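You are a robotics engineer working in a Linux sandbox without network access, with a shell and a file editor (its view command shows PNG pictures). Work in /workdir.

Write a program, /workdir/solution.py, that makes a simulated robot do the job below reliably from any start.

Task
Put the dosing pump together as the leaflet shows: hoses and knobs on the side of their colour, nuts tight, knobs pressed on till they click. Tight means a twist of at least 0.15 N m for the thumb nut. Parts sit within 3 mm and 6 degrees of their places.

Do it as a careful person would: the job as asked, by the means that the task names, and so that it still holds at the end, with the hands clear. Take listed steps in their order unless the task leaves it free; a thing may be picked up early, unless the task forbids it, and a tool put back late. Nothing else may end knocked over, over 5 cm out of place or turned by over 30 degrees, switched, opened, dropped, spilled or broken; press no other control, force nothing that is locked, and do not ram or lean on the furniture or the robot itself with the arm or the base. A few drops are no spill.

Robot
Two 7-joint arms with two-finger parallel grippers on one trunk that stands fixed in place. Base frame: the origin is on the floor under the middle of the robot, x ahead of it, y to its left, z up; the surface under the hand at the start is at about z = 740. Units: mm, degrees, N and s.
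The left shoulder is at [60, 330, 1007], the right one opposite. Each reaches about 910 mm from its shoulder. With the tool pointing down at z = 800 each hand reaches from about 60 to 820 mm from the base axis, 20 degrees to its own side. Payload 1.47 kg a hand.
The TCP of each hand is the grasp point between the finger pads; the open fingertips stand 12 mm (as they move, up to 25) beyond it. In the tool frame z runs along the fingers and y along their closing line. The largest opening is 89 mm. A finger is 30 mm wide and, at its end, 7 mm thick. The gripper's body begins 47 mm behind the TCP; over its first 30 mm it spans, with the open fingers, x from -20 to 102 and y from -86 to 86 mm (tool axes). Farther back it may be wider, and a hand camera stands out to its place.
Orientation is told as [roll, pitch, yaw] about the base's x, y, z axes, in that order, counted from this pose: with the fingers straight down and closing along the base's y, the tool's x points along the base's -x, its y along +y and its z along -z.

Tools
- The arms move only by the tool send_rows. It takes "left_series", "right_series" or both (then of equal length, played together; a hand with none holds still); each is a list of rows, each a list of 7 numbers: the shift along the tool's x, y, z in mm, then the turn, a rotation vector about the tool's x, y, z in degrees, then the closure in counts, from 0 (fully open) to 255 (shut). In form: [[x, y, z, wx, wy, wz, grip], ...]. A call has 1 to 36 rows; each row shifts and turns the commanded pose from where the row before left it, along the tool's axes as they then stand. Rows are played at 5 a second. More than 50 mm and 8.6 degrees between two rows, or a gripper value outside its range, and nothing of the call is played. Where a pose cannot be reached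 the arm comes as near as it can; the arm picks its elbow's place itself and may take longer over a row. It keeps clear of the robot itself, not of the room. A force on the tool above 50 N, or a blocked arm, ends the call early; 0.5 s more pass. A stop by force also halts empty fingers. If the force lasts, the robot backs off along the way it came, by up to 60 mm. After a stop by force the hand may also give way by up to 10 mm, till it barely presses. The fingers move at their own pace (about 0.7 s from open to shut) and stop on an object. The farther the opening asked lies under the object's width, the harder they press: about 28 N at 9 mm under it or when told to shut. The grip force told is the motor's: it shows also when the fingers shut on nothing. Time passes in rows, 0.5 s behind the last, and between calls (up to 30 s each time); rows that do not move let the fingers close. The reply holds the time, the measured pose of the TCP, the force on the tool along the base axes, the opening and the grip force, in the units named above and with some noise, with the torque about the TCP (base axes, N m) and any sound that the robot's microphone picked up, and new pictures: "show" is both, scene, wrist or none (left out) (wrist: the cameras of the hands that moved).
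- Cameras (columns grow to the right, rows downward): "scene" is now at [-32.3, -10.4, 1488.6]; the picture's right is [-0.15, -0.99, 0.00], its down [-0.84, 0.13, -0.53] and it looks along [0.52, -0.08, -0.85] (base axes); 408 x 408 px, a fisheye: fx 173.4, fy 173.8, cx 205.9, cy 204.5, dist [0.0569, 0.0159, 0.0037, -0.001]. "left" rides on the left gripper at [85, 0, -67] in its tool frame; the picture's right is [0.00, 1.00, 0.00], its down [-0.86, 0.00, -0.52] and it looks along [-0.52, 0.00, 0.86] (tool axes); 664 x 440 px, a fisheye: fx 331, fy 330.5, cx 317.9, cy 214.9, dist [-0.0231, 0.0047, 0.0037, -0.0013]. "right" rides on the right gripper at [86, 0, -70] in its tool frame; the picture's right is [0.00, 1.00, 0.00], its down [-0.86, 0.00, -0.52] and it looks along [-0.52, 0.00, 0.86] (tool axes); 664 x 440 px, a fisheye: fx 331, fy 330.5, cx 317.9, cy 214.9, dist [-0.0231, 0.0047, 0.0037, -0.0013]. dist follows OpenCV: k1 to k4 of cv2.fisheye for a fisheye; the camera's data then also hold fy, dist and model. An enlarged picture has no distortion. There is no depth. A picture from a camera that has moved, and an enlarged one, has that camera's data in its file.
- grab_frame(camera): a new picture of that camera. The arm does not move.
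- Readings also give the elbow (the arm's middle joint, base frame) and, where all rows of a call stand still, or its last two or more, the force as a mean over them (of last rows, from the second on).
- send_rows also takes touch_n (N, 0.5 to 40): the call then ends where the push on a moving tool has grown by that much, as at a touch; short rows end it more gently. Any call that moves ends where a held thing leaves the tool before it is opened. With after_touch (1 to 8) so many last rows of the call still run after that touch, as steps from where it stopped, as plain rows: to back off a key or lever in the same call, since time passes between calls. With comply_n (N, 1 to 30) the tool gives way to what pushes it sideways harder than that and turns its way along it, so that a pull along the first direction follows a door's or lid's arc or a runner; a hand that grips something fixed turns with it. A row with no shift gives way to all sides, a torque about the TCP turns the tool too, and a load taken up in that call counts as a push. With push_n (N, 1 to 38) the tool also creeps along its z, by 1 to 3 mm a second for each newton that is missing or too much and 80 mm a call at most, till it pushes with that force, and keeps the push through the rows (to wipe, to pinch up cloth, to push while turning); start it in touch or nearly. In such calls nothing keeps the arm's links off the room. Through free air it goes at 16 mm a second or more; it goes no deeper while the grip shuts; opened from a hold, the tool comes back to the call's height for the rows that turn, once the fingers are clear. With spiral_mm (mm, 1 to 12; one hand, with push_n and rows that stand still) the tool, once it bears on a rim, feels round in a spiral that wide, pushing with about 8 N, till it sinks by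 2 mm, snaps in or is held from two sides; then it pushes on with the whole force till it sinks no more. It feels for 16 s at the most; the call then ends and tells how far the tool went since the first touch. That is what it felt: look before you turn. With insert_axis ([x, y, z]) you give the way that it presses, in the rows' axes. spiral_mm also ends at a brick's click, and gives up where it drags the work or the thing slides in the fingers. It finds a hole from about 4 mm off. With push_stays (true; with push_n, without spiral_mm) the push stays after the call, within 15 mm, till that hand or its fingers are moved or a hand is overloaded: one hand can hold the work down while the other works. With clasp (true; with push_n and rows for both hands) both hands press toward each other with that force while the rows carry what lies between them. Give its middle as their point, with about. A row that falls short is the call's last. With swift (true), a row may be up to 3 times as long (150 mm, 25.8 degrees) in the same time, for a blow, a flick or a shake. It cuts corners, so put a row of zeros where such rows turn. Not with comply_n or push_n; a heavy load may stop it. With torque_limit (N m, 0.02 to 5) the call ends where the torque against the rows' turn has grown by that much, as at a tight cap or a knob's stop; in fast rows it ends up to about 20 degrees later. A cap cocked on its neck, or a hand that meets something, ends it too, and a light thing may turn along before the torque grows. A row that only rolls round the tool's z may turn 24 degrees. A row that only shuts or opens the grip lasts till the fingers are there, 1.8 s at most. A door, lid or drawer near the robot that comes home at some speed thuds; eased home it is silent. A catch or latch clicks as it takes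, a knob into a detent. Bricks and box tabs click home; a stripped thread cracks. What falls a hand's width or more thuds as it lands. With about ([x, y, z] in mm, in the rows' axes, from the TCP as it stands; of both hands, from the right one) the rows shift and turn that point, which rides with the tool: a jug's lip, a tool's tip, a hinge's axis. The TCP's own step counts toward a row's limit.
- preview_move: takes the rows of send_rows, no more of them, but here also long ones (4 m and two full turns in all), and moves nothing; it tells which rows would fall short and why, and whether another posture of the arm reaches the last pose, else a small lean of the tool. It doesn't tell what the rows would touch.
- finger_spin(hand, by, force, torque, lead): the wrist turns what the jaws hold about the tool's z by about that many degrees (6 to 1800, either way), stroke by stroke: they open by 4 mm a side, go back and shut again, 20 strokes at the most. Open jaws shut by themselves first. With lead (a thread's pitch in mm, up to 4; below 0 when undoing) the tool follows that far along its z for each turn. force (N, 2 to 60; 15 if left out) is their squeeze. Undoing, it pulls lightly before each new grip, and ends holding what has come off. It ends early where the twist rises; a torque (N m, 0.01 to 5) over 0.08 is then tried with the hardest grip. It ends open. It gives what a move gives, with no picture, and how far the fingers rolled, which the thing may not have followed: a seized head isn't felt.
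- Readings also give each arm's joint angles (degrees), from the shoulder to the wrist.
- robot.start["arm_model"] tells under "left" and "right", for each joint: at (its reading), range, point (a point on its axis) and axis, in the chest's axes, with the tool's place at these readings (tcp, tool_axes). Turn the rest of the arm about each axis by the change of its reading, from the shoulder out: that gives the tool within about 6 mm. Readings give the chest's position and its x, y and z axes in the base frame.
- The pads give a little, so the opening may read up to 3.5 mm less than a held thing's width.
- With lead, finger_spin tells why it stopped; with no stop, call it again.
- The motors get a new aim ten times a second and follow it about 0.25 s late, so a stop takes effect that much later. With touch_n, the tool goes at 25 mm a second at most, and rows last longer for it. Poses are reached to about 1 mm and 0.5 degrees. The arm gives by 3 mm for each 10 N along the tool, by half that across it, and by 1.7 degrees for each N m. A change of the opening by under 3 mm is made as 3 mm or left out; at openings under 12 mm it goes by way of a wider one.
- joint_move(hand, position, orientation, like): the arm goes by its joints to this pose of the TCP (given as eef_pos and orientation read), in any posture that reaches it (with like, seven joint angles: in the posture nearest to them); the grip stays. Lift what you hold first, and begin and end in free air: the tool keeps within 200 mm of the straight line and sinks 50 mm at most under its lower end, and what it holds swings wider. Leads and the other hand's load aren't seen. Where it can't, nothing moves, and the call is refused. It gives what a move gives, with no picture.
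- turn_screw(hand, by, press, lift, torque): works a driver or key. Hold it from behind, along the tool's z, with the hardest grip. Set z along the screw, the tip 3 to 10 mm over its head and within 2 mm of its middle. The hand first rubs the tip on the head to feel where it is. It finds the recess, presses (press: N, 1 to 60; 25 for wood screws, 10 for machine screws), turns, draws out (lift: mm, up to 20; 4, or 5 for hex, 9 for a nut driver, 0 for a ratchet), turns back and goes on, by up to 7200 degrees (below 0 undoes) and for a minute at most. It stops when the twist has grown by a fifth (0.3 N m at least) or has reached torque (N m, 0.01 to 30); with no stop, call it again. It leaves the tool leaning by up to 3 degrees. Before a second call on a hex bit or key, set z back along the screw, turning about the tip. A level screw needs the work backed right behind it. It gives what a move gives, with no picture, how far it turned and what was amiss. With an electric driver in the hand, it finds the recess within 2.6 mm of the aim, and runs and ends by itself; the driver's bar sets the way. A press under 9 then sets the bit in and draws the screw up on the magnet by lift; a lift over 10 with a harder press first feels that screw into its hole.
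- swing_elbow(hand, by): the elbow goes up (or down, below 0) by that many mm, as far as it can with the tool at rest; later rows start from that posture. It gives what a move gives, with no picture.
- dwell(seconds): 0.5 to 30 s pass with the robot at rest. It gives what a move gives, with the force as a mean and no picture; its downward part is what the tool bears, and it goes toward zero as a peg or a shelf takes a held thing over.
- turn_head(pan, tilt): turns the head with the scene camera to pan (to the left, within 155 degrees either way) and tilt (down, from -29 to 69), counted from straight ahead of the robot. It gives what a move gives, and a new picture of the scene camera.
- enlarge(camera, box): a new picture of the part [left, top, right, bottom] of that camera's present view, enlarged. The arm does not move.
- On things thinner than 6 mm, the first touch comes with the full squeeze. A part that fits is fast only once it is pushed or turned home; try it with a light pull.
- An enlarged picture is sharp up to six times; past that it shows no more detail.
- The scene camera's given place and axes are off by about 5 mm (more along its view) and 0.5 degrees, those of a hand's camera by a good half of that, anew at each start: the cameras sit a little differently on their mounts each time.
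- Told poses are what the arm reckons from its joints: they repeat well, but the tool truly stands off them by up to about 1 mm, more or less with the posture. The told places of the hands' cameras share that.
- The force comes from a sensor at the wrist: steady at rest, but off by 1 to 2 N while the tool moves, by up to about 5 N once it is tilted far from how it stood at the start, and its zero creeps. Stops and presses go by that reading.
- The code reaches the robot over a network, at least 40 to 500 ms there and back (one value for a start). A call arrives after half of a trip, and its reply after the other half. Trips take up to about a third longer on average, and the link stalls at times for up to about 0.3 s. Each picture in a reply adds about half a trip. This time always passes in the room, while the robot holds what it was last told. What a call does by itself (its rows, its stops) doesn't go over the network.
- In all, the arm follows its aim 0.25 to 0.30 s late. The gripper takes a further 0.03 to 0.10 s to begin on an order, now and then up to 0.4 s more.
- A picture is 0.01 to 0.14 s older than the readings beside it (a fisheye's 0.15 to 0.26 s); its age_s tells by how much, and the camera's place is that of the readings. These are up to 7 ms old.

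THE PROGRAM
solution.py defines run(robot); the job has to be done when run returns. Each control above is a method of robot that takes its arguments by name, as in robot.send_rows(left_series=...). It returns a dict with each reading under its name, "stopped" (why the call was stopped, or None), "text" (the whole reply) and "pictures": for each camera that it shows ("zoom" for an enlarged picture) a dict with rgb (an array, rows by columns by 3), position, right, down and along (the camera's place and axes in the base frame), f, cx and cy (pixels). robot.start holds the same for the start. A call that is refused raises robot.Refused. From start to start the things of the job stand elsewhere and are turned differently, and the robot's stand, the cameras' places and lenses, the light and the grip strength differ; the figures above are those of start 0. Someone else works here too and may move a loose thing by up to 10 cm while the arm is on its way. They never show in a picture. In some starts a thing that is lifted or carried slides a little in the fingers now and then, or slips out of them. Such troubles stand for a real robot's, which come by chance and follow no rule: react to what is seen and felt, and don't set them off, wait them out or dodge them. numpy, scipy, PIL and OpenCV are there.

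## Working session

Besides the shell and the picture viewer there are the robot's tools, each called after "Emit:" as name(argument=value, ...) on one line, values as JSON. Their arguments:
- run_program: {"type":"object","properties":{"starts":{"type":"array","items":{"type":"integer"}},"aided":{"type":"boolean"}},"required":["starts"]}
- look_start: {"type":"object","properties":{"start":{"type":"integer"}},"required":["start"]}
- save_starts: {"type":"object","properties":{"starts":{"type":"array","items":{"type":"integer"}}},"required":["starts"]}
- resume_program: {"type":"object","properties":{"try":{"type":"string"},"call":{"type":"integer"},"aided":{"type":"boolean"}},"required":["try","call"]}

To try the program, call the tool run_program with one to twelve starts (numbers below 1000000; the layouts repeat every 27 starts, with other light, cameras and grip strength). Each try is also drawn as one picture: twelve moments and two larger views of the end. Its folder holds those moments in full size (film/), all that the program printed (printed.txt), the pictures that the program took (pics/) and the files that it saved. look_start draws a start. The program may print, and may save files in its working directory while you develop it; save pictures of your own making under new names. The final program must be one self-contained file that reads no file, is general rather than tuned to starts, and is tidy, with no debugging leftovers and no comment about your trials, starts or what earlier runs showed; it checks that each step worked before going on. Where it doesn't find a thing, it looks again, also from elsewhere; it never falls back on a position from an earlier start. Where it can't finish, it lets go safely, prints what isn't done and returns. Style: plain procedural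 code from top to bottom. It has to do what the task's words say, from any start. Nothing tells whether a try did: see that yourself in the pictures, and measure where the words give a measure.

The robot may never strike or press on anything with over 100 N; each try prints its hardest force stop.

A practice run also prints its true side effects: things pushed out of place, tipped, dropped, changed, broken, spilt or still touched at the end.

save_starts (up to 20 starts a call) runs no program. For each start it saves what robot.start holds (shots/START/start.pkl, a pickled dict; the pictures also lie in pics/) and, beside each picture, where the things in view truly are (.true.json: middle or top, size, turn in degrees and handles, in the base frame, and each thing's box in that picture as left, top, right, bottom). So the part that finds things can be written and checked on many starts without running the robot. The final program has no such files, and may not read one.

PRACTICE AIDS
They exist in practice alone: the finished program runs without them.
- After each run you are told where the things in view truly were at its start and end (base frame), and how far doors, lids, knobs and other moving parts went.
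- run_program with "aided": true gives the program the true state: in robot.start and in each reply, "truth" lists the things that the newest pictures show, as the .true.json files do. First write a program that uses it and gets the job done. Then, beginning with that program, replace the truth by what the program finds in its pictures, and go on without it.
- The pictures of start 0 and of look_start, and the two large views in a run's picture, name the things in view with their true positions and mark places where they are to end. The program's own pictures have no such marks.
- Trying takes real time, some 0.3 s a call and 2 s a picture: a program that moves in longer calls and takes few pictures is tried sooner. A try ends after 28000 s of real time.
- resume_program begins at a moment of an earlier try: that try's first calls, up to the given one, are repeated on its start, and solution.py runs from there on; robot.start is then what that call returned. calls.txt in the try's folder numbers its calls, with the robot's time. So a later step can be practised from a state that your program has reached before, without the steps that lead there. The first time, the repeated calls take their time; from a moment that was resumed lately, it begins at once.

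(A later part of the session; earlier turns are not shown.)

```bash
cd /workdir && ls && wc -l src/* && cat final.sh build.sh
```

```text
build.sh
dev
exp
final.sh
old1
old2
old3
pics
runs
shots
solution.py
src
start0
tab.py
v.png
v1.png
v2.png
   98 src/a_head.py
  191 src/b_shapes.py
  134 src/c_motion.py
  236 src/d_vision.py
  205 src/e_find.py
  104 src/f_plan.py
  314 src/g_steps.py
 1282 total
#!/bin/bash
# the program without the development hooks
cd /workdir; cat src/[a-y]_*.py | grep -v '^ *note(' | python -c "import sys; sys.stdout.write(sys.stdin.read().rstrip('\n')+'\n')" > ${1:-solution.py}; python -m py_compile ${1:-solution.py}
#!/bin/sh
cd /workdir; cat src/[a-y]_*.py dev/hooks.py "$@" > solution.py; python3 -c "import ast;ast.parse(open('solution.py').read())"; python3 -m pyflakes solution.py 2>/dev/null | head; wc -l solution.py
```

```bash
cd /workdir && cat src/a_head.py src/b_shapes.py src/c_motion.py
```

```text
"""Assembles the twin dosing pump: rotors, rollers, hoses, covers, thumb nuts, knobs.

Poses are 4 x 4 matrices in the base frame (mm). A part's frame has its origin in the middle of
its underside; the pump's frame has its origin in the middle of its deck, with x toward the blue
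side and y toward the pump heads. Things are spotted by their colours and then measured by fitting
the outline of their shape to enlarged pictures of the hand cameras.
"""
from collections import namedtuple
from itertools import islice, product
from types import SimpleNamespace

import cv2
import numpy as np
from scipy.ndimage import gaussian_filter1d, map_coordinates
from scipy.optimize import linear_sum_assignment
from scipy.spatial.transform import Rotation

HANDS = ("left", "right")
TABLE = 740.0
TRAY = TABLE + 4
DECK = TABLE + 52
LOOK_Z = 900.0
TRAVEL_Z = 935.0
HOVER = 15.0
SECOND_LOOK = 30.0
DETOUR = 100.0
MAX_STRETCH = 640.0
MAX_TWIST = 160.0
NUT_TORQUE = 0.22
FINGERS_DOWN = np.diag([-1.0, 1.0, -1.0, 1.0])

job = SimpleNamespace()


class Trouble(Exception):
    """The job cannot go on; the text says why."""


class Lost(Trouble):
    """A part is not where it should be."""


# ---------------------------------------------------------------- poses

def shift(x=0.0, y=0.0, z=0.0):
    pose = np.eye(4)
    pose[:3, 3] = x, y, z
    return pose


def turn(x=0.0, y=0.0, z=0.0):
    pose = np.eye(4)
    pose[:3, :3] = cv2.Rodrigues(np.radians([x, y, z]))[0]
    return pose


def slide(angle, length):
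    return shift(length * np.cos(np.radians(angle)), length * np.sin(np.radians(angle)))


def nudge(six):
    return shift(*six[:3]) @ turn(*six[3:])


def inverse(pose):
    return np.linalg.inv(pose)


def apply(pose, points):
    return np.asarray(points, float) @ pose[:3, :3].T + pose[:3, 3]


def rotvec(pose):
    return Rotation.from_matrix(pose[:3, :3]).as_rotvec(degrees=True)


def heading(vector):
    return np.degrees(np.arctan2(vector[1], vector[0]))


def apart(pose, other):
    """The level distance between two poses."""
    return float(np.linalg.norm(pose[:2, 3] - other[:2, 3]))


def level(pose):
    """The upright pose at the same place and with the same heading."""
    return shift(*pose[:3, 3]) @ turn(z=heading(pose[:3, 0]))


def raised(pose, by):
    return shift(z=by) @ pose


def at_height(pose, z):
    return raised(pose, z - pose[2, 3])


# ---------------------------------------------------------------- shapes
# A shape is a list of convex solids: (corners, colour, layer). A solid hides the outline of
# those on its own or a lower layer; one without a colour only hides.

SIDE = {"yellow": -1, "blue": 1}
HEAD = {colour: shift(60 * side, 30, 0) for colour, side in SIDE.items()}
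SOCKET = {colour: shift(60 * side, -10, 0) for colour, side in SIDE.items()}
KNOB_SHAFT = {colour: shift(27 * side, -62, 0) for colour, side in SIDE.items()}

# The parts, in the leaflet's order. width: between the pads; tip: the fingertips' height on the part;
# entry: how far above its seat it comes near other things; rest: how far above its seat it rests
# before it is made fast; spins: turns that leave it the same; the others: how the hand may stand on it.
ALL_ROUND = range(0, 360, 20)
Kind = namedtuple("Kind", "width tip entry rest spins headings tilts asides")
KINDS = {"rotor": Kind(18, 5, 52, 0, (0, 180), (0, 180), (0, 10, 20), (0, -6, 6)),
         "roller": Kind(15, 8.5, 40, 0, ALL_ROUND, (0, 180), (0,), (-8.5,)),
         "hose": Kind(12, 8, 20, 0, (0,), (0, 90, 180, 270), (0, 8, 16), (0,)),
         "cover": Kind(20, 31.5, 25, 0, (0,), ALL_ROUND, (0, 8, 16), (0,)),
         "nut": Kind(24, 2, 10, 5.7, ALL_ROUND, range(0, 360, 40), (0,), (0, -5, 5)),
         "knob": Kind(22, 3, 11, 0.5, ALL_ROUND, range(0, 360, 40), (0, 10, 20), (0, -5, 5))}
ROUND = ("roller", "nut", "knob")
# Large parts come first, so that their details are not taken for small parts.
STOCK = (("cover", [None] * 2), ("hose", SIDE), ("rotor", [None] * 2), ("knob", SIDE), ("nut", [None] * 2),
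         ("roller", [None] * 4))


def box(x0, x1, y0, y1, z0, z1):
    return np.array([[x, y, z] for x in (x0, x1) for y in (y0, y1) for z in (z0, z1)], float)


def lathe(profile, x=0.0, y=0.0, sides=40):
    a = np.arange(sides) * 2 * np.pi / sides
    return np.vstack([np.c_[x + r * np.cos(a), y + r * np.sin(a), np.full(sides, z)] for r, z in profile])


def horseshoe(radius, legs, z, count=17):
    """Points along a half circle on the +y side, with straight legs toward -y."""
    a = np.linspace(0, np.pi, count)
    arc = np.c_[radius * np.cos(a), radius * np.sin(a)]
    return np.c_[np.vstack([[radius, -legs], arc, [-radius, -legs]]), np.full(count + 2, z)]


def wall(inner, outer, legs, z0, z1, colour):
    rims = np.stack([horseshoe(r, legs, z) for r in (inner, outer) for z in (z0, z1)], 1)
    return [(np.vstack(pair), colour, 0) for pair in zip(rims, rims[1:])]


def tube(path, radius, colour):
    a = np.arange(12)[:, None] * np.pi / 6
    across = np.cross(np.gradient(path, axis=0), [0, 0, 1])
    across /= np.linalg.norm(across, axis=1)[:, None]
    rims = path[:, None] + radius * (np.cos(a) * across[:, None] + np.sin(a) * [0, 0, 1])
    return [(np.vstack(pair), colour, 0) for pair in zip(rims, rims[1:])]


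def placed(shape, pose):
    return [(apply(pose, corners), colour, layer) for corners, colour, layer in shape]


def opaque(shape):
    return [solid for solid in shape if solid[1] != "clear"]


def crisp(shape):
    """The shape without the outlines that are too faint on the pump."""
    return [(corners, None if colour == "beige" else colour, layer) for corners, colour, layer in opaque(shape)]


def as_hider(shape, layer):
    return [(corners, None, layer) for corners, _, _ in opaque(shape)]


def corners_of(shape, pose):
    return apply(pose, np.vstack([solid[0] for solid in shape]))


def pump_shape():
    shape = []
    for colour, side in SIDE.items():
        frame = [box(-34.4, 34.4, y, y + 1.8, 0, 5.7) for y in (-8.4, 6.6)]
        frame += [box(x, x + 1.8, -8.4, 8.4, 0, 5.7) for x in (-34.4, 32.6)]
        shaft = [(box(-3, 3, -6, 6, 0, 18), None, 1), (lathe([(2.8, 18), (2.8, 43)], sides=16), None, 1),
                 (lathe([(2.8, 43), (2.8, 51), (1.8, 52)], sides=16), "edge", 3)]
        shape += placed([(corners, colour, 0) for corners in frame], SOCKET[colour])
        shape += placed(wall(32.1, 35, 29.8, 0, 9.5, "dark") + shaft, HEAD[colour])
        shape += placed([(lathe([(3, 0), (3, 9.8), (2, 10.8)], sides=16), "edge", 1)], KNOB_SHAFT[colour])
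        shape.append((box(48 * side, 106 * side, -72, -56, 0, 0), colour, 0))
    return shape


def part_shape(kind, colour):
    if kind == "rotor":
        shape = [(lathe([(21.5, 0), (21.5, 3)], sides=64), "red", 0), (box(-6, 6, -9, 9, 3, 23.8), "red", 0),
                 (box(-3.4, 3.4, -6.4, 6.4, 23.8, 23.8), "dark", 1)]
        for x in (-14, 14):
            shape += [(lathe([(2.5, 3), (2.5, 17)], x, sides=12), None, 0),
                      (lathe([(2.5, 17), (1.5, 18)], x, sides=20), "steel", 1)]
        return shape
    if kind == "roller":
        body = lathe([(7.25, 0), (7.5, 0.25), (7.5, 17.5), (7, 18)])
        return [(body, "white", 0), (lathe([(2.95, 16.85)]), "dark", 1)]
    if kind == "hose":
        block = np.vstack([box(-32, 32, -6, 6, 1, 23), box(-31, 31, -5, 5, 0, 24)])
        barb = [(lathe([(3, 6), (3, 14)], sides=12), None, 0),
                (lathe([(1.5, 12), (3, 14.6), (3, 18)], sides=16), colour, 0)]
        barbs = placed(barb, shift(-27, 0, 10.5) @ turn(x=90)) + placed(barb, shift(27, 0, 10.5) @ turn(x=90))
        end = np.array([[27, 6, 10.5], [27, 8.7, 10.5]])
        path = np.vstack([end, horseshoe(27, 17.4, 4.3) + [0, 40, 0], end[::-1] * [-1, 1, 1]])
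        return [(block, colour, 0)] + barbs + tube(path, 4.2, "beige")
    if kind == "cover":
        plate = np.vstack([horseshoe(38.9, 29, z, 33) for z in (28.7, 29.3)])
        boss = lathe([(10, 29.5), (10, 41.6), (9.6, 42)])
        return [(plate, "clear", 0), (boss, "black", 1), (lathe([(3.75, 41.6)]), "dark", 2)]
    if kind == "nut":
        body = lathe([(11.4, 0), (12, 0.6), (12, 12.3), (11.4, 12.9)])
        return [(body, "black", 0), (lathe([(3.3, 12.4)]), "dark", 1)]
    return [(lathe([(9.5, 0), (10.5, 1), (10.5, 16.4), (8.9, 18)]), colour, 0)]


def finger_length(opening):
    """How far the fingertips stand beyond the TCP."""
    return float(np.interp(opening, [0, 20, 30, 47, 68, 89], [24.8, 25.0, 24.6, 23.2, 19.4, 12.2]))


def finger_shape(opening):
    tip, half = finger_length(opening), opening / 2
    shape = [(box(-20, 32, -45, 45, -70, -47), None, 9)]
    for side in (-1, 1):
        pad = box(-15.5, 15.5, half * side, (half + 8) * side, tip - 30, tip)
        root = box(-15.5, 15.5, half * side, (half + 22) * side, tip - 60, tip - 30)
        shape.append((np.vstack([pad, root]), None, 9))
    return shape


def patch(x0, x1, y0, y1, z, step=1.5):
    return np.array([[x, y, z] for x in np.arange(x0, x1 + 0.1, step) for y in np.arange(y0, y1 + 0.1, step)])


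def ring(inner, outer, z):
    points = patch(-outer, outer, -outer, outer, z)
    radius = np.hypot(points[:, 0], points[:, 1])
    return points[(inner <= radius) & (radius <= outer)]


def border(corners, step=3.0):
    """Points along the closed line through the corners."""
    sides = zip(corners, np.roll(corners, -1, 0))
    return np.vstack([np.linspace(a, b, int(np.linalg.norm(b - a) / step) + 1, endpoint=False) for a, b in sides])


def rectangle(x, y, z):
    return border(np.array([[x, y, z], [-x, y, z], [-x, -y, z], [x, -y, z]], float))


def tops(shape):
    """Points along the upper rims of the solids."""
    rims = [cv2.convexHull(corners[:, :2].astype(np.float32))[:, 0] for corners, _, _ in shape]
    return np.vstack([border(np.c_[rim, np.full(len(rim), solid[0][:, 2].max())]) for rim, solid in zip(rims, shape)])


def marks(kind, colour):
    """What a thing looks like from above: (colour, weight, points that should or should not show it)."""
    if kind == "pump":
        labels = [(hue, 0.3, patch(-26, 26, -5, 5, 0) + [77 * side, -64, 0]) for hue, side in SIDE.items()]
        frames = [(hue, 0.4, apply(SOCKET[hue], rectangle(33, 7, 5))) for hue in SIDE]
        return labels + frames + [(hue, -0.3, rectangle(45, 70, 0) + [-60 * side, 0, 0]) for hue, side in SIDE.items()]
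    if kind == "tray":
        return [("brown", 1, rectangle(122, 112, 4)), ("brown", -1, rectangle(138, 128, 4))]
    if kind == "rotor":
        pins = np.vstack([ring(0, 1.5, 18) + [x, 0, 0] for x in (-14, 14)])
        return [("red", 1, ring(10, 19, 3)), ("red", -1, ring(26, 30, 3)), ("red", -0.3, pins), ("white", 0.2, pins)]
    if kind == "roller":
        return [("white", 1, ring(4.5, 6.5, 18)), ("white", -1, ring(14, 17, 9))]
    if kind == "hose":
        return [(colour, 0.7, patch(-30, 30, -3, 3, 24)), (colour, -1, rectangle(42, 22, 12)),
                ("beige", 0.4, border(horseshoe(27, 30, 6)) + [0, 40, 0])]
    if kind == "cover":
        return [("black", 0.5, ring(5, 8, 42)), ("grey", 0.8, border(horseshoe(34, 25, 29))),
                ("grey", -0.8, border(horseshoe(46, 35, 20))), ("black", -0.5, ring(22, 25, 36))]
    if kind == "nut":
        return [("black", 1, ring(5, 10, 13)), ("black", -1.5, ring(17, 20, 6))]
    return [(colour, 1, ring(0, 8, 18)), (colour, -3, ring(18, 21, 9))]


PUMP = pump_shape()
PUMP_BODY = [(box(-115, 115, -80, 80, TABLE - DECK, 0), None, 0)]
PUMP_TOPS = np.vstack([tops(PUMP_BODY), tops(PUMP) * [1, 1, 0] + [0, 0, 30]])
TRAY_BODY = [(box(-130, 130, -120, 120, 0, 9), None, 0)]
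STUDS = [(apply(head, lathe([(3, 18), (3, 52)], sides=12)), None, 8) for head in HEAD.values()]


# ---------------------------------------------------------------- moving

def call(tool, **arguments):
    reply = getattr(job.robot, tool)(**arguments)
    if "left_eef_pos" in reply:
        job.reply = reply
    job.heard += [row for row in reply["text"].splitlines() if row.startswith("heard")]
    return reply


def reading(hand, name):
    return np.array(job.reply[f"{hand}_{name}"], float)


def tool_pose(hand):
    pose = shift(*reading(hand, "eef_pos"))
    pose[:3, :3] = Rotation.from_euler("xyz", reading(hand, "orientation"), degrees=True).as_matrix()
    return pose @ FINGERS_DOWN @ job.drift[hand]


def arm_figures(hand, pose):
    """The distance from the shoulder to the wrist, and the last joint's angle, at this tool pose."""
    x, y, z = (job.shoulder[hand] - pose[:3, 3]) @ pose[:3, :3] + [0, 0, 247]
    return np.hypot(np.hypot(x, y) - 76, z), heading([-x, -y])


def reaches(hand, pose):
    stretch, twist = arm_figures(hand, pose)
    return 230 < stretch < MAX_STRETCH and abs(twist) < MAX_TWIST


def within_reach(hand, pose):
    """The pose, drawn toward the shoulder as far as it takes to reach it."""
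    inward = job.shoulder[hand][:2] - pose[:2, 3]
    while arm_figures(hand, pose)[0] > MAX_STRETCH:
        pose = shift(*(3 * inward / np.linalg.norm(inward))) @ pose
    return pose


def outward_pose(hand, place, twist=0.0):
    """The tool pointing down at the place, its camera on the side away from the shoulder."""
    return shift(*place) @ turn(z=heading(np.array(place) - job.shoulder[hand]) + 180 + twist) @ FINGERS_DOWN


def plain_posture(hand, pose):
    """Joint angles for the pose with the elbow upright."""
    wrist = apply(pose, [0, 0, -247]) - job.shoulder[hand]
    out, up = np.hypot(*wrist[:2]) - 76, wrist[2]
    span = min(np.hypot(out, up), 645)
    upper, fore = 297.7, 351.2
    at_shoulder = np.degrees(np.arccos((upper ** 2 + span ** 2 - fore ** 2) / (2 * upper * span)))
    at_elbow = np.degrees(np.arccos((upper ** 2 + fore ** 2 - span ** 2) / (2 * upper * fore)))
    second = heading([up, out]) - at_shoulder - 10.2
    fourth = 202.9 - at_elbow
    mirror = 1 if hand == "right" else -1
    last = -mirror * arm_figures(hand, pose)[1]
    return [float(angle) for angle in (mirror * heading(wrist), second, 0, fourth, 0, 180 - second - fourth, last)]


def send(hand, rows, **options):
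    rows = [[float(value) for value in row] + [job.closure[hand]] for row in rows]
    return call("send_rows", **{f"{hand}_series": rows}, **options)


def line(hand, pose, step=30.0, settle=0, **options):
    """Moves the tool straight to the pose, by `step` mm a row; tells whether it got there unstopped."""
    start, goal = (end @ inverse(job.drift[hand]) for end in (job.aim[hand], pose))
    change = inverse(start) @ goal
    way, spin = change[:3, 3], rotvec(change)
    count = int(np.ceil(max(np.linalg.norm(way) / step, np.linalg.norm(spin) / 8, 1)))
    rows = [[*(way @ turn(*spin * i / count)[:3, :3] / count), *spin / count] for i in range(count)]
    rows += [[0] * 6] * settle
    for first in range(0, len(rows), 36):
        reply = send(hand, rows[first:first + 36], **options)
        if reply["stopped"]:
            done = apply(inverse(start), reading(hand, "eef_pos")) @ way / max(way @ way, 1e-9)
            on_line = start @ shift(*way * done) @ turn(*spin * done) @ job.drift[hand]
            job.aim[hand] = on_line if "row's line" in reply["text"] else tool_pose(hand)
            return False
    job.aim[hand] = pose
    return True


def take_bearings(hand):
    """Lets the next move start from where the fingertips are, rather than from where they were sent."""
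    job.aim[hand] = shift(*apply(tool_pose(hand) - job.aim[hand], [0, 0, 30])) @ job.aim[hand]


def home_in(hand, pose, step):
    """Moves through free air to the pose, and then makes up for what the arm fell short."""
    line(hand, pose, step, settle=1)
    take_bearings(hand)
    line(hand, pose)


def rise(hand):
    """Takes the tool up to the height at which it travels."""
    for _ in range(2):
        if job.aim[hand][2, 3] < TRAVEL_Z - 15:
            line(hand, within_reach(hand, at_height(job.aim[hand], TRAVEL_Z)))


def jump(hand, pose):
    """Moves through free air by the joints, into the plain posture."""
    pose = within_reach(hand, pose)
    told = pose @ inverse(job.drift[hand]) @ FINGERS_DOWN
    angles = Rotation.from_matrix(told[:3, :3]).as_euler("xyz", degrees=True)
    try:
        reply = call("joint_move", hand=hand, position=told[:3, 3].tolist(), orientation=angles.tolist(),
                     like=plain_posture(hand, pose))
        job.aim[hand] = tool_pose(hand) if reply["stopped"] else pose
    except job.robot.Refused:
        line(hand, pose)


def park(hand):
    if not job.parked[hand]:
        rise(hand)
        jump(hand, outward_pose(hand, job.shoulder[hand] + [300, 170 if hand == "left" else -170, -10]))
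        job.parked[hand] = True


def take_turn(hand):
    """Gets the other arm out of the way, and this one up."""
    park("left" if hand == "right" else "right")
    job.parked[hand] = False
    rise(hand)


def set_fingers(hand, opening):
    job.closure[hand] = int(np.clip(round((88.8 - opening) / 0.3484), 0, 255))
    send(hand, [[0] * 6])
```

```bash
cd /workdir && cat src/d_vision.py src/e_find.py
```

```text
# ---------------------------------------------------------------- cameras

def camera_pose(picture):
    pose = shift(*picture["position"])
    axes = np.array([picture["right"], picture["down"], picture["along"]]).T
    pose[:3, :3] = Rotation.from_matrix(axes).as_matrix()
    return pose


def project(lens, points):
    """The pixels of points given in the camera's frame."""
    x, y, z = np.moveaxis(points, -1, 0)
    if "dist" not in lens:
        z = np.maximum(z, 1.0)
        return np.stack([lens["cx"] + lens["f"] * x / z, lens["cy"] + lens["f"] * y / z], -1)
    radius = np.maximum(np.hypot(x, y), 1e-9)
    angle = np.arctan2(radius, z)
    scale = angle * np.polyval([*lens["dist"][::-1], 1], angle ** 2) / radius
    return np.stack([lens["cx"] + lens["f"] * scale * x, lens["cy"] + lens["fy"] * scale * y], -1)


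def eye(view):
    return view.told @ job.mount_error[view.camera]


def enlarge(camera, frame):
    """A view of this part of the camera's picture. A camera's first view, which shows mostly the
    grey table, also sets its white balance."""
    picture = call("enlarge", camera=camera, box=[int(edge) for edge in frame])["pictures"]["zoom"]
    rgb = picture["rgb"].astype(np.float32)
    if camera not in job.balance:
        smooth = cv2.GaussianBlur(rgb, (0, 0), 2) + 1
        job.balance[camera] = np.median(smooth[..., 1:2] / smooth, axis=(0, 1))
    view = SimpleNamespace(camera=camera, lens=picture, told=camera_pose(picture), rgb=rgb * job.balance[camera],
                           planes={}, hiders=[])
    if camera in HANDS:
        # The arm's reading of the tool strays with the posture from the place that its camera tells.
        view.tool = view.told @ inverse(job.mount[camera])
        stray = inverse(tool_pose(camera)) @ view.tool
        job.drift[camera], job.aim[camera] = job.drift[camera] @ stray, job.aim[camera] @ stray
        view.hiders = placed(finger_shape(float(reading(camera, "opening"))), view.tool)
    return view


def zoom(camera, points, margin=8.0):
    """An enlarged view that takes in the points."""
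    lens = job.lens[camera]
    pose = tool_pose(camera) @ job.mount[camera] if camera in HANDS else camera_pose(lens)
    seen = apply(inverse(pose @ job.mount_error[camera]), points)
    pixels = project(lens, seen)
    height, width = lens["rgb"].shape[:2]
    half = np.ptp(pixels, axis=0).max() / 2 + margin * lens["f"] / np.linalg.norm(seen, axis=1).min()
    half = int(np.clip(half, width / 12, height / 2))
    x, y = np.clip((pixels.min(0) + pixels.max(0)) / 2, half, [width - half, height - half]).astype(int)
    return enlarge(camera, [x - half, y - half, x + half, y + half])


def overview(hand, place, twist=0.0):
    """A wide view from high above the place."""
    take_turn(hand)
    tool = outward_pose(hand, place[:3, 3], twist) @ turn(y=21)
    jump(hand, shift(*(at_height(place, TABLE + 380) - tool @ job.mount[hand])[:3, 3]) @ tool)
    set_fingers(hand, 0 if job.held else 88)
    height, width = job.lens[hand]["rgb"].shape[:2]
    return enlarge(hand, [(width - height) / 2, 0, (width + height) / 2, height])


# ---------------------------------------------------------------- spotting things by their colours

SPOT_ANGLES = {"pump": range(0, 360, 5), "tray": range(0, 180, 3), "rotor": range(0, 180, 10),
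               "hose": range(0, 360, 6), "cover": range(0, 360, 10)}


def ramp(values, low, high):
    return np.clip((values - low) / (high - low), 0, 1)


def colour_maps(view, middle, axis, z):
    """For a grid of places at height z: how much each of them shows each colour (0 to 1)."""
    x, y = np.meshgrid(middle[0] + axis, middle[1] + axis, indexing="ij")
    seen = apply(inverse(eye(view)), np.dstack([x, y, np.full_like(x, z)]))
    pixels = project(view.lens, seen).astype(np.float32)
    cell = axis[1] - axis[0]
    smooth = cv2.GaussianBlur(view.rgb, (0, 0), 0.35 * cell * view.lens["f"] / max(np.median(seen[..., 2]), 50))
    beyond = np.median(smooth[::8, ::8], axis=(0, 1)).tolist()
    red, green, blue = cv2.split(np.log(cv2.remap(smooth, pixels, None, cv2.INTER_LINEAR, borderValue=beyond) + 4))
    redness, blueness, light = red - green, blue - green, (red + green + blue) / 3
    light -= cv2.medianBlur((light * 44).astype(np.uint8), 2 * int(45 / cell) + 1) / 44
    maps = {"red": ramp(redness, 0.45, 0.8), "yellow": ramp(-blueness, 0.45, 0.75), "blue": ramp(blueness, 0.15, 0.4),
            "grey": 1 - ramp(np.hypot(redness, blueness), 0.12, 0.25)}
    maps["brown"] = ramp(redness - blueness, 0.15, 0.3) * (1 - maps["yellow"]) * (1 - maps["red"])
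    maps["beige"] = maps["brown"] * ramp(light, 0.15, 0.4)
    maps["white"] = maps["grey"] * ramp(light, 0.15, 0.45)
    maps["black"] = maps["grey"] * ramp(-light, 0.1, 0.35)
    return maps


def spot(view, kind, colour, around, radius):
    """The best places for a thing within `radius` of a pose and at its height: [(score, pose)]."""
    cell = 3.0 if kind in ("pump", "tray") else 1.5
    looks, angles = marks(kind, colour), SPOT_ANGLES.get(kind, [0])
    size = int(max(np.linalg.norm(points[:, :2], axis=1).max() for _, _, points in looks) / cell) + 1
    axis = np.arange(-int(radius / cell) - size, int(radius / cell) + size + 1) * cell
    maps = {z: colour_maps(view, around[:2, 3], axis, around[2, 3] + z) for z in {look[2][0, 2] for look in looks}}
    scores = np.zeros((len(angles), len(axis), len(axis)), np.float32)
    for score, angle in zip(scores, angles):
        for hue, weight, points in looks:
            kernel = np.zeros((2 * size + 1, 2 * size + 1), np.float32)
            cells = np.round(apply(turn(z=angle), points)[:, :2] / cell).astype(int) + size
            np.add.at(kernel, tuple(cells.T), weight / len(points))
            score += cv2.filter2D(maps[points[0, 2]][hue].astype(np.float32), -1, kernel)
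    best, found = scores.max(0), []
    best[np.hypot(axis[:, None], axis) > radius] = 0
    while best.max() > 0.35 and len(found) < 8:
        i, j = np.unravel_index(best.argmax(), best.shape)
        pose = shift(*around[:3, 3]) @ shift(axis[i], axis[j]) @ turn(z=angles[scores[:, i, j].argmax()])
        found.append((float(best[i, j]), pose))
        best[np.hypot(axis[:, None] - axis[i], axis - axis[j]) < 0.8 * size * cell] = 0
    return found


# ---------------------------------------------------------------- fitting outlines

def colour_plane(view, colour):
    """A picture in which things of this colour are bright."""
    if colour not in view.planes:
        red, green, blue = cv2.split(cv2.GaussianBlur(view.rgb, (0, 0), 1.0))
        grey = (red + green + blue) / 3
        view.planes[colour] = {
            "blue": blue - red, "yellow": red - blue, "red": red - 2 * green, "steel": blue - 0.6 * red,
            "white": blue, "dark": -grey, "edge": grey, "clear": blue - red, "beige": green - 0.7 * blue,
            "black": -grey - 2 * np.abs(red - blue)}[colour]
    return view.planes[colour]


def outline(view, shape, pose, gap=5.0):
    """Points on the visible outline: in the shape's frame, with their outward normals in the picture."""
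    to_camera = inverse(eye(view))
    hulls = []
    for corners, colour, layer in placed(shape, to_camera @ pose) + placed(view.hiders, to_camera):
        if corners[:, 2].min() < 5:
            continue
        pixels = project(view.lens, corners)
        order = cv2.convexHull(pixels.astype(np.float32), returnPoints=False)[:, 0]
        sides = np.roll(pixels[order], -1, 0) - pixels[order]
        lengths = np.linalg.norm(sides, axis=1) + 1e-9
        normals = sides[:, ::-1] * [1, -1] / lengths[:, None]
        hulls.append((corners[order], pixels[order], lengths, normals, colour, layer))
    size = np.array(view.rgb.shape[1::-1])
    found = []
    for index, (corners, pixels, lengths, normals, colour, layer) in enumerate(hulls):
        if colour is None:
            continue
        ends = np.r_[0, np.cumsum(lengths)]
        along = np.arange(gap / 2, ends[-1], gap)
        side = np.searchsorted(ends, along, "right") - 1
        share = ((along - ends[side]) / lengths[side])[:, None]
        points = corners[side] * (1 - share) + np.roll(corners, -1, 0)[side] * share
        outside = project(view.lens, points) + 3 * normals[side]
        keep = np.all((outside > 10) & (outside < size - 10), axis=1)
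        for other, (_, rim, _, facing, _, its_layer) in enumerate(hulls):
            if other != index and its_layer >= layer and keep.any():
                keep &= (outside @ facing.T - (rim * facing).sum(1)).max(1) > (0.5 if its_layer < 9 else 4)
        if keep.any():
            found.append((apply(inverse(to_camera @ pose), points[keep]), normals[side][keep], colour))
    return found


def edge_offsets(view, colour, pixels, normals, span):
    """How far along each normal the strongest edge of the colour lies (NaN where there is none)."""
    steps = np.arange(-span - 1, span + 1.01, 0.5)
    places = pixels[:, None] + steps[:, None] * normals[:, None]
    profile = map_coordinates(colour_plane(view, colour), [places[..., 1], places[..., 0]], order=1, mode="nearest")
    slope = -2 * gaussian_filter1d(profile, 1.5, axis=1, order=1, mode="nearest")
    if colour == "edge":
        slope = np.abs(slope)
    best = slope[:, 1:-1].argmax(1) + 1
    before, peak, after = (slope[np.arange(len(best)), best + i] for i in (-1, 0, 1))
    offsets = steps[best] + np.clip((before - after) / np.minimum(before - 2 * peak + after, -1e-6), -2, 2) / 4
    return np.where((peak > 1.0) & (np.abs(offsets) < span), offsets, np.nan)


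def match_edges(view, shape, pose, reach):
    """Outline points, their normals, and the pixels of the edges found within `reach` mm of them."""
    to_camera = inverse(eye(view)) @ pose
    matches = [(np.zeros((0, 3)), np.zeros((0, 2)), np.zeros((0, 2)))]
    for points, normals, colour in outline(view, shape, pose):
        seen = apply(to_camera, points)
        pixels = project(view.lens, seen)
        span = max(3.0, round(max(reach, 0.6) * view.lens["f"] / seen[:, 2].mean()))
        matches.append((points, normals, pixels + edge_offsets(view, colour, pixels, normals, span)[:, None] * normals))
    return [np.concatenate(column) for column in zip(*matches)]


def misses(view, matches, pose):
    points, normals, edges = matches
    pixels = project(view.lens, apply(inverse(eye(view)) @ pose, points))
    return ((pixels - edges) * normals).sum(1)


def robust_solve(errors, values, spread, softness):
    """Gauss-Newton with a Cauchy loss; `spread` is how far each value may be expected from zero."""
    free = np.flatnonzero(spread)
    for _ in range(4):
        now = errors(values)
        valid = np.isfinite(now)
        slopes = np.array([errors(values + 1e-3 * np.eye(len(values))[i]) - now for i in free]).T[valid] / 1e-3
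        weighted = slopes.T / (1 + (now[valid] / softness) ** 2)
        prior = 1 / spread[free] ** 2
        gradient = weighted @ now[valid] + prior * values[free]
        values[free] -= np.linalg.solve(weighted @ slopes + np.diag(prior), gradient)
    return values


def fit(view, shape, guess, spread, reach=3.0, frame=np.eye(4), heights=(0,)):
    """The pose near `guess` at which the shape's outline lies on the picture's edges, and the share
    of the outline that does. `spread` (mm, degrees) is along the axes of `guess @ frame`. The search
    begins at each of the heights; a later one has to do clearly better than the first."""
    def pose_at(values):
        return guess @ frame @ nudge(values[:6]) @ inverse(frame)

    scale = view.lens["f"] / np.linalg.norm(guess[:3, 3] - view.told[:3, 3])
    best, to_beat = (guess, 0.0), 0.0
    for height in heights:
        # The seventh value lets blur and light make the thing look a little larger or smaller.
        values = np.array([0.0, 0, height, 0, 0, 0, 0])
        for part in (1, 0.6, 0.3, 0.15, 0):
            matches = match_edges(view, shape, pose_at(values), reach * part)
            noise = 0.1 * scale * np.sqrt(len(matches[0]) / 30 + 1)
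            values = robust_solve(lambda v: (misses(view, matches, pose_at(v)) + v[6] * scale) / noise,
                                  values, np.array([*spread, 0.12]), (0.6 + 4 * part) / noise)
        hits = np.abs(misses(view, matches, pose_at(values))) < max(1.2, 0.35 * scale)
        share = float(hits.sum() / max(len(hits), 30))
        if share > to_beat:
            best, to_beat = (pose_at(values), share), share + 0.15 * (height == heights[0])
    return best
# ---------------------------------------------------------------- finding and measuring

def nearer_hand(place):
    return min(HANDS, key=lambda hand: np.linalg.norm(job.shoulder[hand] - place[:3, 3]))


def encloses(shape, pose, place, margin=0.0):
    """Whether the shape, seen from above, takes in the place."""
    rim = cv2.convexHull(corners_of(shape, pose)[:, :2].astype(np.float32))
    return cv2.pointPolygonTest(rim, place[:2, 3].tolist(), True) > -margin


def floor_at(place):
    if encloses(PUMP_BODY, job.pump, place):
        return DECK
    return TRAY if any(encloses(TRAY_BODY, tray, place) for tray in job.trays) else TABLE


def find_pump():
    """Looks for the pump with the head."""
    for pan, y in ((0, 0), (25, 250), (-25, -250)):
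        job.lens["scene"] = call("turn_head", pan=pan, tilt=45)["pictures"]["scene"]
        view = zoom("scene", box(400, 900, y - 190, y + 190, TABLE, DECK))
        for score, pose in spot(view, "pump", None, shift(620, y, DECK), 330)[:1]:
            if score > 0.7:
                job.pump = pose
                return
    raise Trouble("the pump was not found")


def spot_pump(hand, radius):
    """Looks for the pump from above, near where it was."""
    for twist in (0, 50, -50):
        view = overview(hand, job.pump, twist)
        for score, pose in spot(view, "pump", None, at_height(job.pump, DECK), radius)[:1]:
            pose, share = fit(view, pump_with_parts(), pose, [6, 6, 2, 0.3, 0.3, 3], 6)
            note("spot pump", score, share, pose[:3, 3].round(1))
            if score > 0.45 and share > 0.4:
                job.pump = at_height(level(pose), DECK)
                return
    raise Trouble("the pump was lost from sight")


def calibrate(hand):
    """Finds how the hand's camera really sits, from views of the pump with the hand turned."""
    middle = within_reach(hand, outward_pose(hand, [*job.pump[:2, 3], LOOK_Z]))[:3, 3]
    inward = (job.shoulder[hand] - middle) * [1, 1, 0]
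    tools, pumps = [], []
    for back, twist in ((0, -120), (0, 0), (0, 120), (60, 40), (40, -60), (40, 80)):
        jump(hand, outward_pose(hand, middle + back * inward / np.linalg.norm(inward), twist))
        call("dwell", seconds=0.5)
        view = zoom(hand, corners_of(PUMP, job.pump))
        pump, _ = fit(view, PUMP, job.pump, [5, 5, 5, 0.3, 0.3, 2], 8)
        pump, share = fit(view, PUMP, pump, [5, 5, 5, 1, 1, 2], 1)
        if share > 0.5:
            tools.append(view.tool)
            pumps.append(pump)
        if len(tools) == 4:
            break
    if len(tools) < 3:
        raise Trouble(f"the {hand} camera does not show the pump clearly")

    def errors(values):
        offs = [inverse(job.pump @ nudge(values[6:])) @ tool @ nudge(values[:6]) @ inverse(tool) @ pump
                for tool, pump in zip(tools, pumps)]
        return np.concatenate([np.r_[off[:3, 3] / 0.15, rotvec(off) / 0.1] for off in offs])

    values = np.zeros(12)
    for softness in (100, 3):
        values = robust_solve(errors, values, np.array([3, 3, 3, 0.3, 0.3, 0.3, 20, 20, 0.3, 0.1, 0.1, 5]), softness)
    note("calib", hand, np.round(values, 2), np.abs(errors(values)).max())
    job.mount_error[hand] = inverse(job.mount[hand]) @ nudge(values[:6]) @ job.mount[hand] @ job.mount_error[hand]
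    job.pump = level(job.pump @ nudge(values[6:] * [1, 1, 0, 0, 0, 1]))


def find_tray(hand):
    """Finds the tray on the hand's side of the pump; gives a view of it."""
    expected = shift(job.pump[0, 3] + 25, job.pump[1, 3] + (290 if hand == "left" else -290), TRAY)
    for x, twist in ((0, 0), (-80, 40), (80, -40)):
        view = overview(hand, shift(x) @ expected, twist)
        for score, pose in spot(view, "tray", None, expected, 170)[:1]:
            if score > 0.6:
                job.trays.append(pose)
                return view
    raise Trouble(f"the {hand} tray was not found")


def recognise(parts, views, anywhere):
    """Gives the parts that have no place the likeliest one in the views, [(view, its middle)]."""
    for part in parts:
        known = [(other.shape, other.pose) for other in job.loose if other.pose is not None]
        known += [(other.shape, job.pump @ other.seat) for other in job.fitted]
        sides = [tray[1, 3] for tray in job.trays]
        found = []
        for (view, middle), z in product(views, (TRAY, DECK) if anywhere else (TRAY,)):
            for score, pose in spot(view, part.kind, part.colour, at_height(middle, z), 170):
                floor = floor_at(pose)
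                if abs(floor - z) <= (TRAY - TABLE) * anywhere and min(sides) - 130 < pose[1, 3] < max(sides) + 130:
                    doubt = sum(0.3 for tool in job.failed if apart(tool, pose) < 12)
                    if score > 0.65 and not any(encloses(shape, place, pose, 2) for shape, place in known):
                        found.append((score - doubt, at_height(pose, floor)))
        if found:
            part.pose = max(found, key=lambda entry: entry[0])[1]
            part.home = part.home if part.pose[2, 3] == DECK else part.pose
            note("found", part.kind, part.colour, part.pose[:3, 3].round(), round(heading(part.pose[:3, 0])), [round(f[0], 2) for f in found])


def search(near=None):
    """Looks for the parts whose place is not known: near a place first, then all round the work."""
    places = [*job.trays, job.pump, *(shift(-200) @ place for place in (job.pump, *job.trays))]
    if near is not None:
        places = [near] + sorted(places, key=lambda place: apart(place, near))
    for twist, place in product((0, 60), places):
        missing = [part for part in job.loose if part.pose is None]
        if not missing:
            return
        recognise(missing, [(overview(nearer_hand(place), place, twist), place)], anywhere=True)
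    if any(part.pose is None for part in job.loose):
        raise Trouble("not found: " + ", ".join(part.kind for part in job.loose if part.pose is None))


def survey():
    """Finds the pump, the trays and the parts, and calibrates the hands' cameras."""
    for hand in HANDS:
        park(hand)
    find_pump()
    views = []
    for hand in HANDS:
        spot_pump(hand, 60)
        calibrate(hand)
        views.append((find_tray(hand), job.trays[-1]))
    for kind, colours in STOCK:
        for colour in colours:
            shape = part_shape(kind, colour)
            job.loose.append(SimpleNamespace(kind=kind, colour=colour, shape=shape, tops=tops(shape),
                                             pose=None, home=None, seat=None))
    recognise(job.loose, views, anywhere=False)
    search()


def pump_with_parts():
    """The pump's shape, with what its parts hide of it."""
    hiders = [placed(as_hider(part.shape, 3 if part.kind == "nut" else 2), part.seat) for part in job.fitted]
    return sum(hiders, PUMP)


def sight_pump(hand, seat, hiders=()):
    """Measures the pump, most exactly at the seat; tells whether it stands about where it did."""
    view = zoom(hand, corners_of(PUMP, job.pump))
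    view.hiders += hiders
    pivot = seat @ shift(z=20)
    pump = at_height(job.pump, DECK)
    for reach in (2.5, 6, 2.5):
        pump, share = fit(view, pump_with_parts(), pump, [reach, reach, 0.7, 0.15, 0.15, reach / 2], reach, pivot)
        note("pump", np.round((inverse(job.pump @ seat) @ pump @ seat)[:3, 3], 2), np.round(rotvec(inverse(job.pump) @ pump), 2), share)
        if share > 0.55:
            job.pump = level(pump @ pivot) @ inverse(pivot)
            return True
    return False


def sight_loose(hand, part, reach):
    """Measures a loose part; tells whether it stands within about `reach` of where it did."""
    view = zoom(hand, corners_of(part.shape, part.pose), 8 + reach)
    perched = 2.0 * (floor_at(part.pose) == DECK)
    spread = [reach, reach, perched, perched, perched, 0 if part.kind in ROUND else 4]
    pose, share = fit(view, part.shape, part.pose, spread, reach)
    if share < 0.75:
        # A strong inner edge can catch the outline a little off its place.
        again = [fit(view, part.shape, slide(angle, 1) @ pose, spread, 0.6) for angle in range(0, 360, 60)]
        pose, share = max([(pose, share), *again], key=lambda entry: entry[1])
    note("loose", part.kind, reach, np.round((inverse(part.pose) @ pose)[:3, 3], 2), np.round(rotvec(inverse(part.pose) @ pose)[2], 1), share)
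    seen = share > (0.42 if perched else 0.5)
    if seen:
        part.pose = pose
    return seen


def sight_held():
    """Measures how the held part sits in the fingers; tells whether it was seen there."""
    held, shape = job.held, job.held.part.shape
    view = zoom(held.hand, corners_of(shape, tool_pose(held.hand) @ held.pose))
    view.hiders += placed(STUDS, job.pump)
    pads = level(inverse(held.pose) @ shift(z=18))
    slides = (*np.arange(0, KINDS[held.part.kind].tip + 1 - held.part.tops[:, 2].max(), -3), 3)
    pose, share = fit(view, opaque(shape), view.tool @ held.pose, [0.5, 0.5, 3, 0, 0.7, 0], 1.5, pads, slides)
    if held.part.kind == "cover":
        pose, _ = fit(view, shape, pose, [0.2, 0.2, 0.2, 0, 0.5, 3], 2.5, pads)
    note("held", held.part.kind, np.round((inverse(view.tool @ held.pose @ pads) @ pose @ pads)[:3, 3], 1), np.round(rotvec(inverse(view.tool @ held.pose @ pads) @ pose @ pads), 1)[1:], share)
    if share > 0.4:
        held.pose = inverse(view.tool) @ pose
    return share > 0.4


def sight_seated(hand, part, seat, height):
    """Where a part that should stand `height` over its seat stands, in the seat's frame; None if it is not there."""
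    goal = job.pump @ seat
    view = zoom(hand, corners_of(part.shape, raised(goal, height)), 12)
    view.hiders += placed(STUDS, job.pump)
    if part.kind == "hose":
        view.hiders += placed([(box(-34.4, 34.4, -8.4, 8.4, 0, 5.7), None, 0)], goal)
    spread = [0.4, 0.4, 1.5, 0, 0, 2 if part.kind in ("rotor", "hose") else 0]
    pose, share = fit(view, crisp(part.shape), raised(goal, height), spread, 1.5, heights=(0, 4, 8))
    note("seated", part.kind, height, np.round((inverse(goal) @ pose)[:3, 3], 1), np.round(rotvec(inverse(goal) @ pose), 1)[2], share)
    return inverse(goal) @ pose if share > 0.46 else None
```

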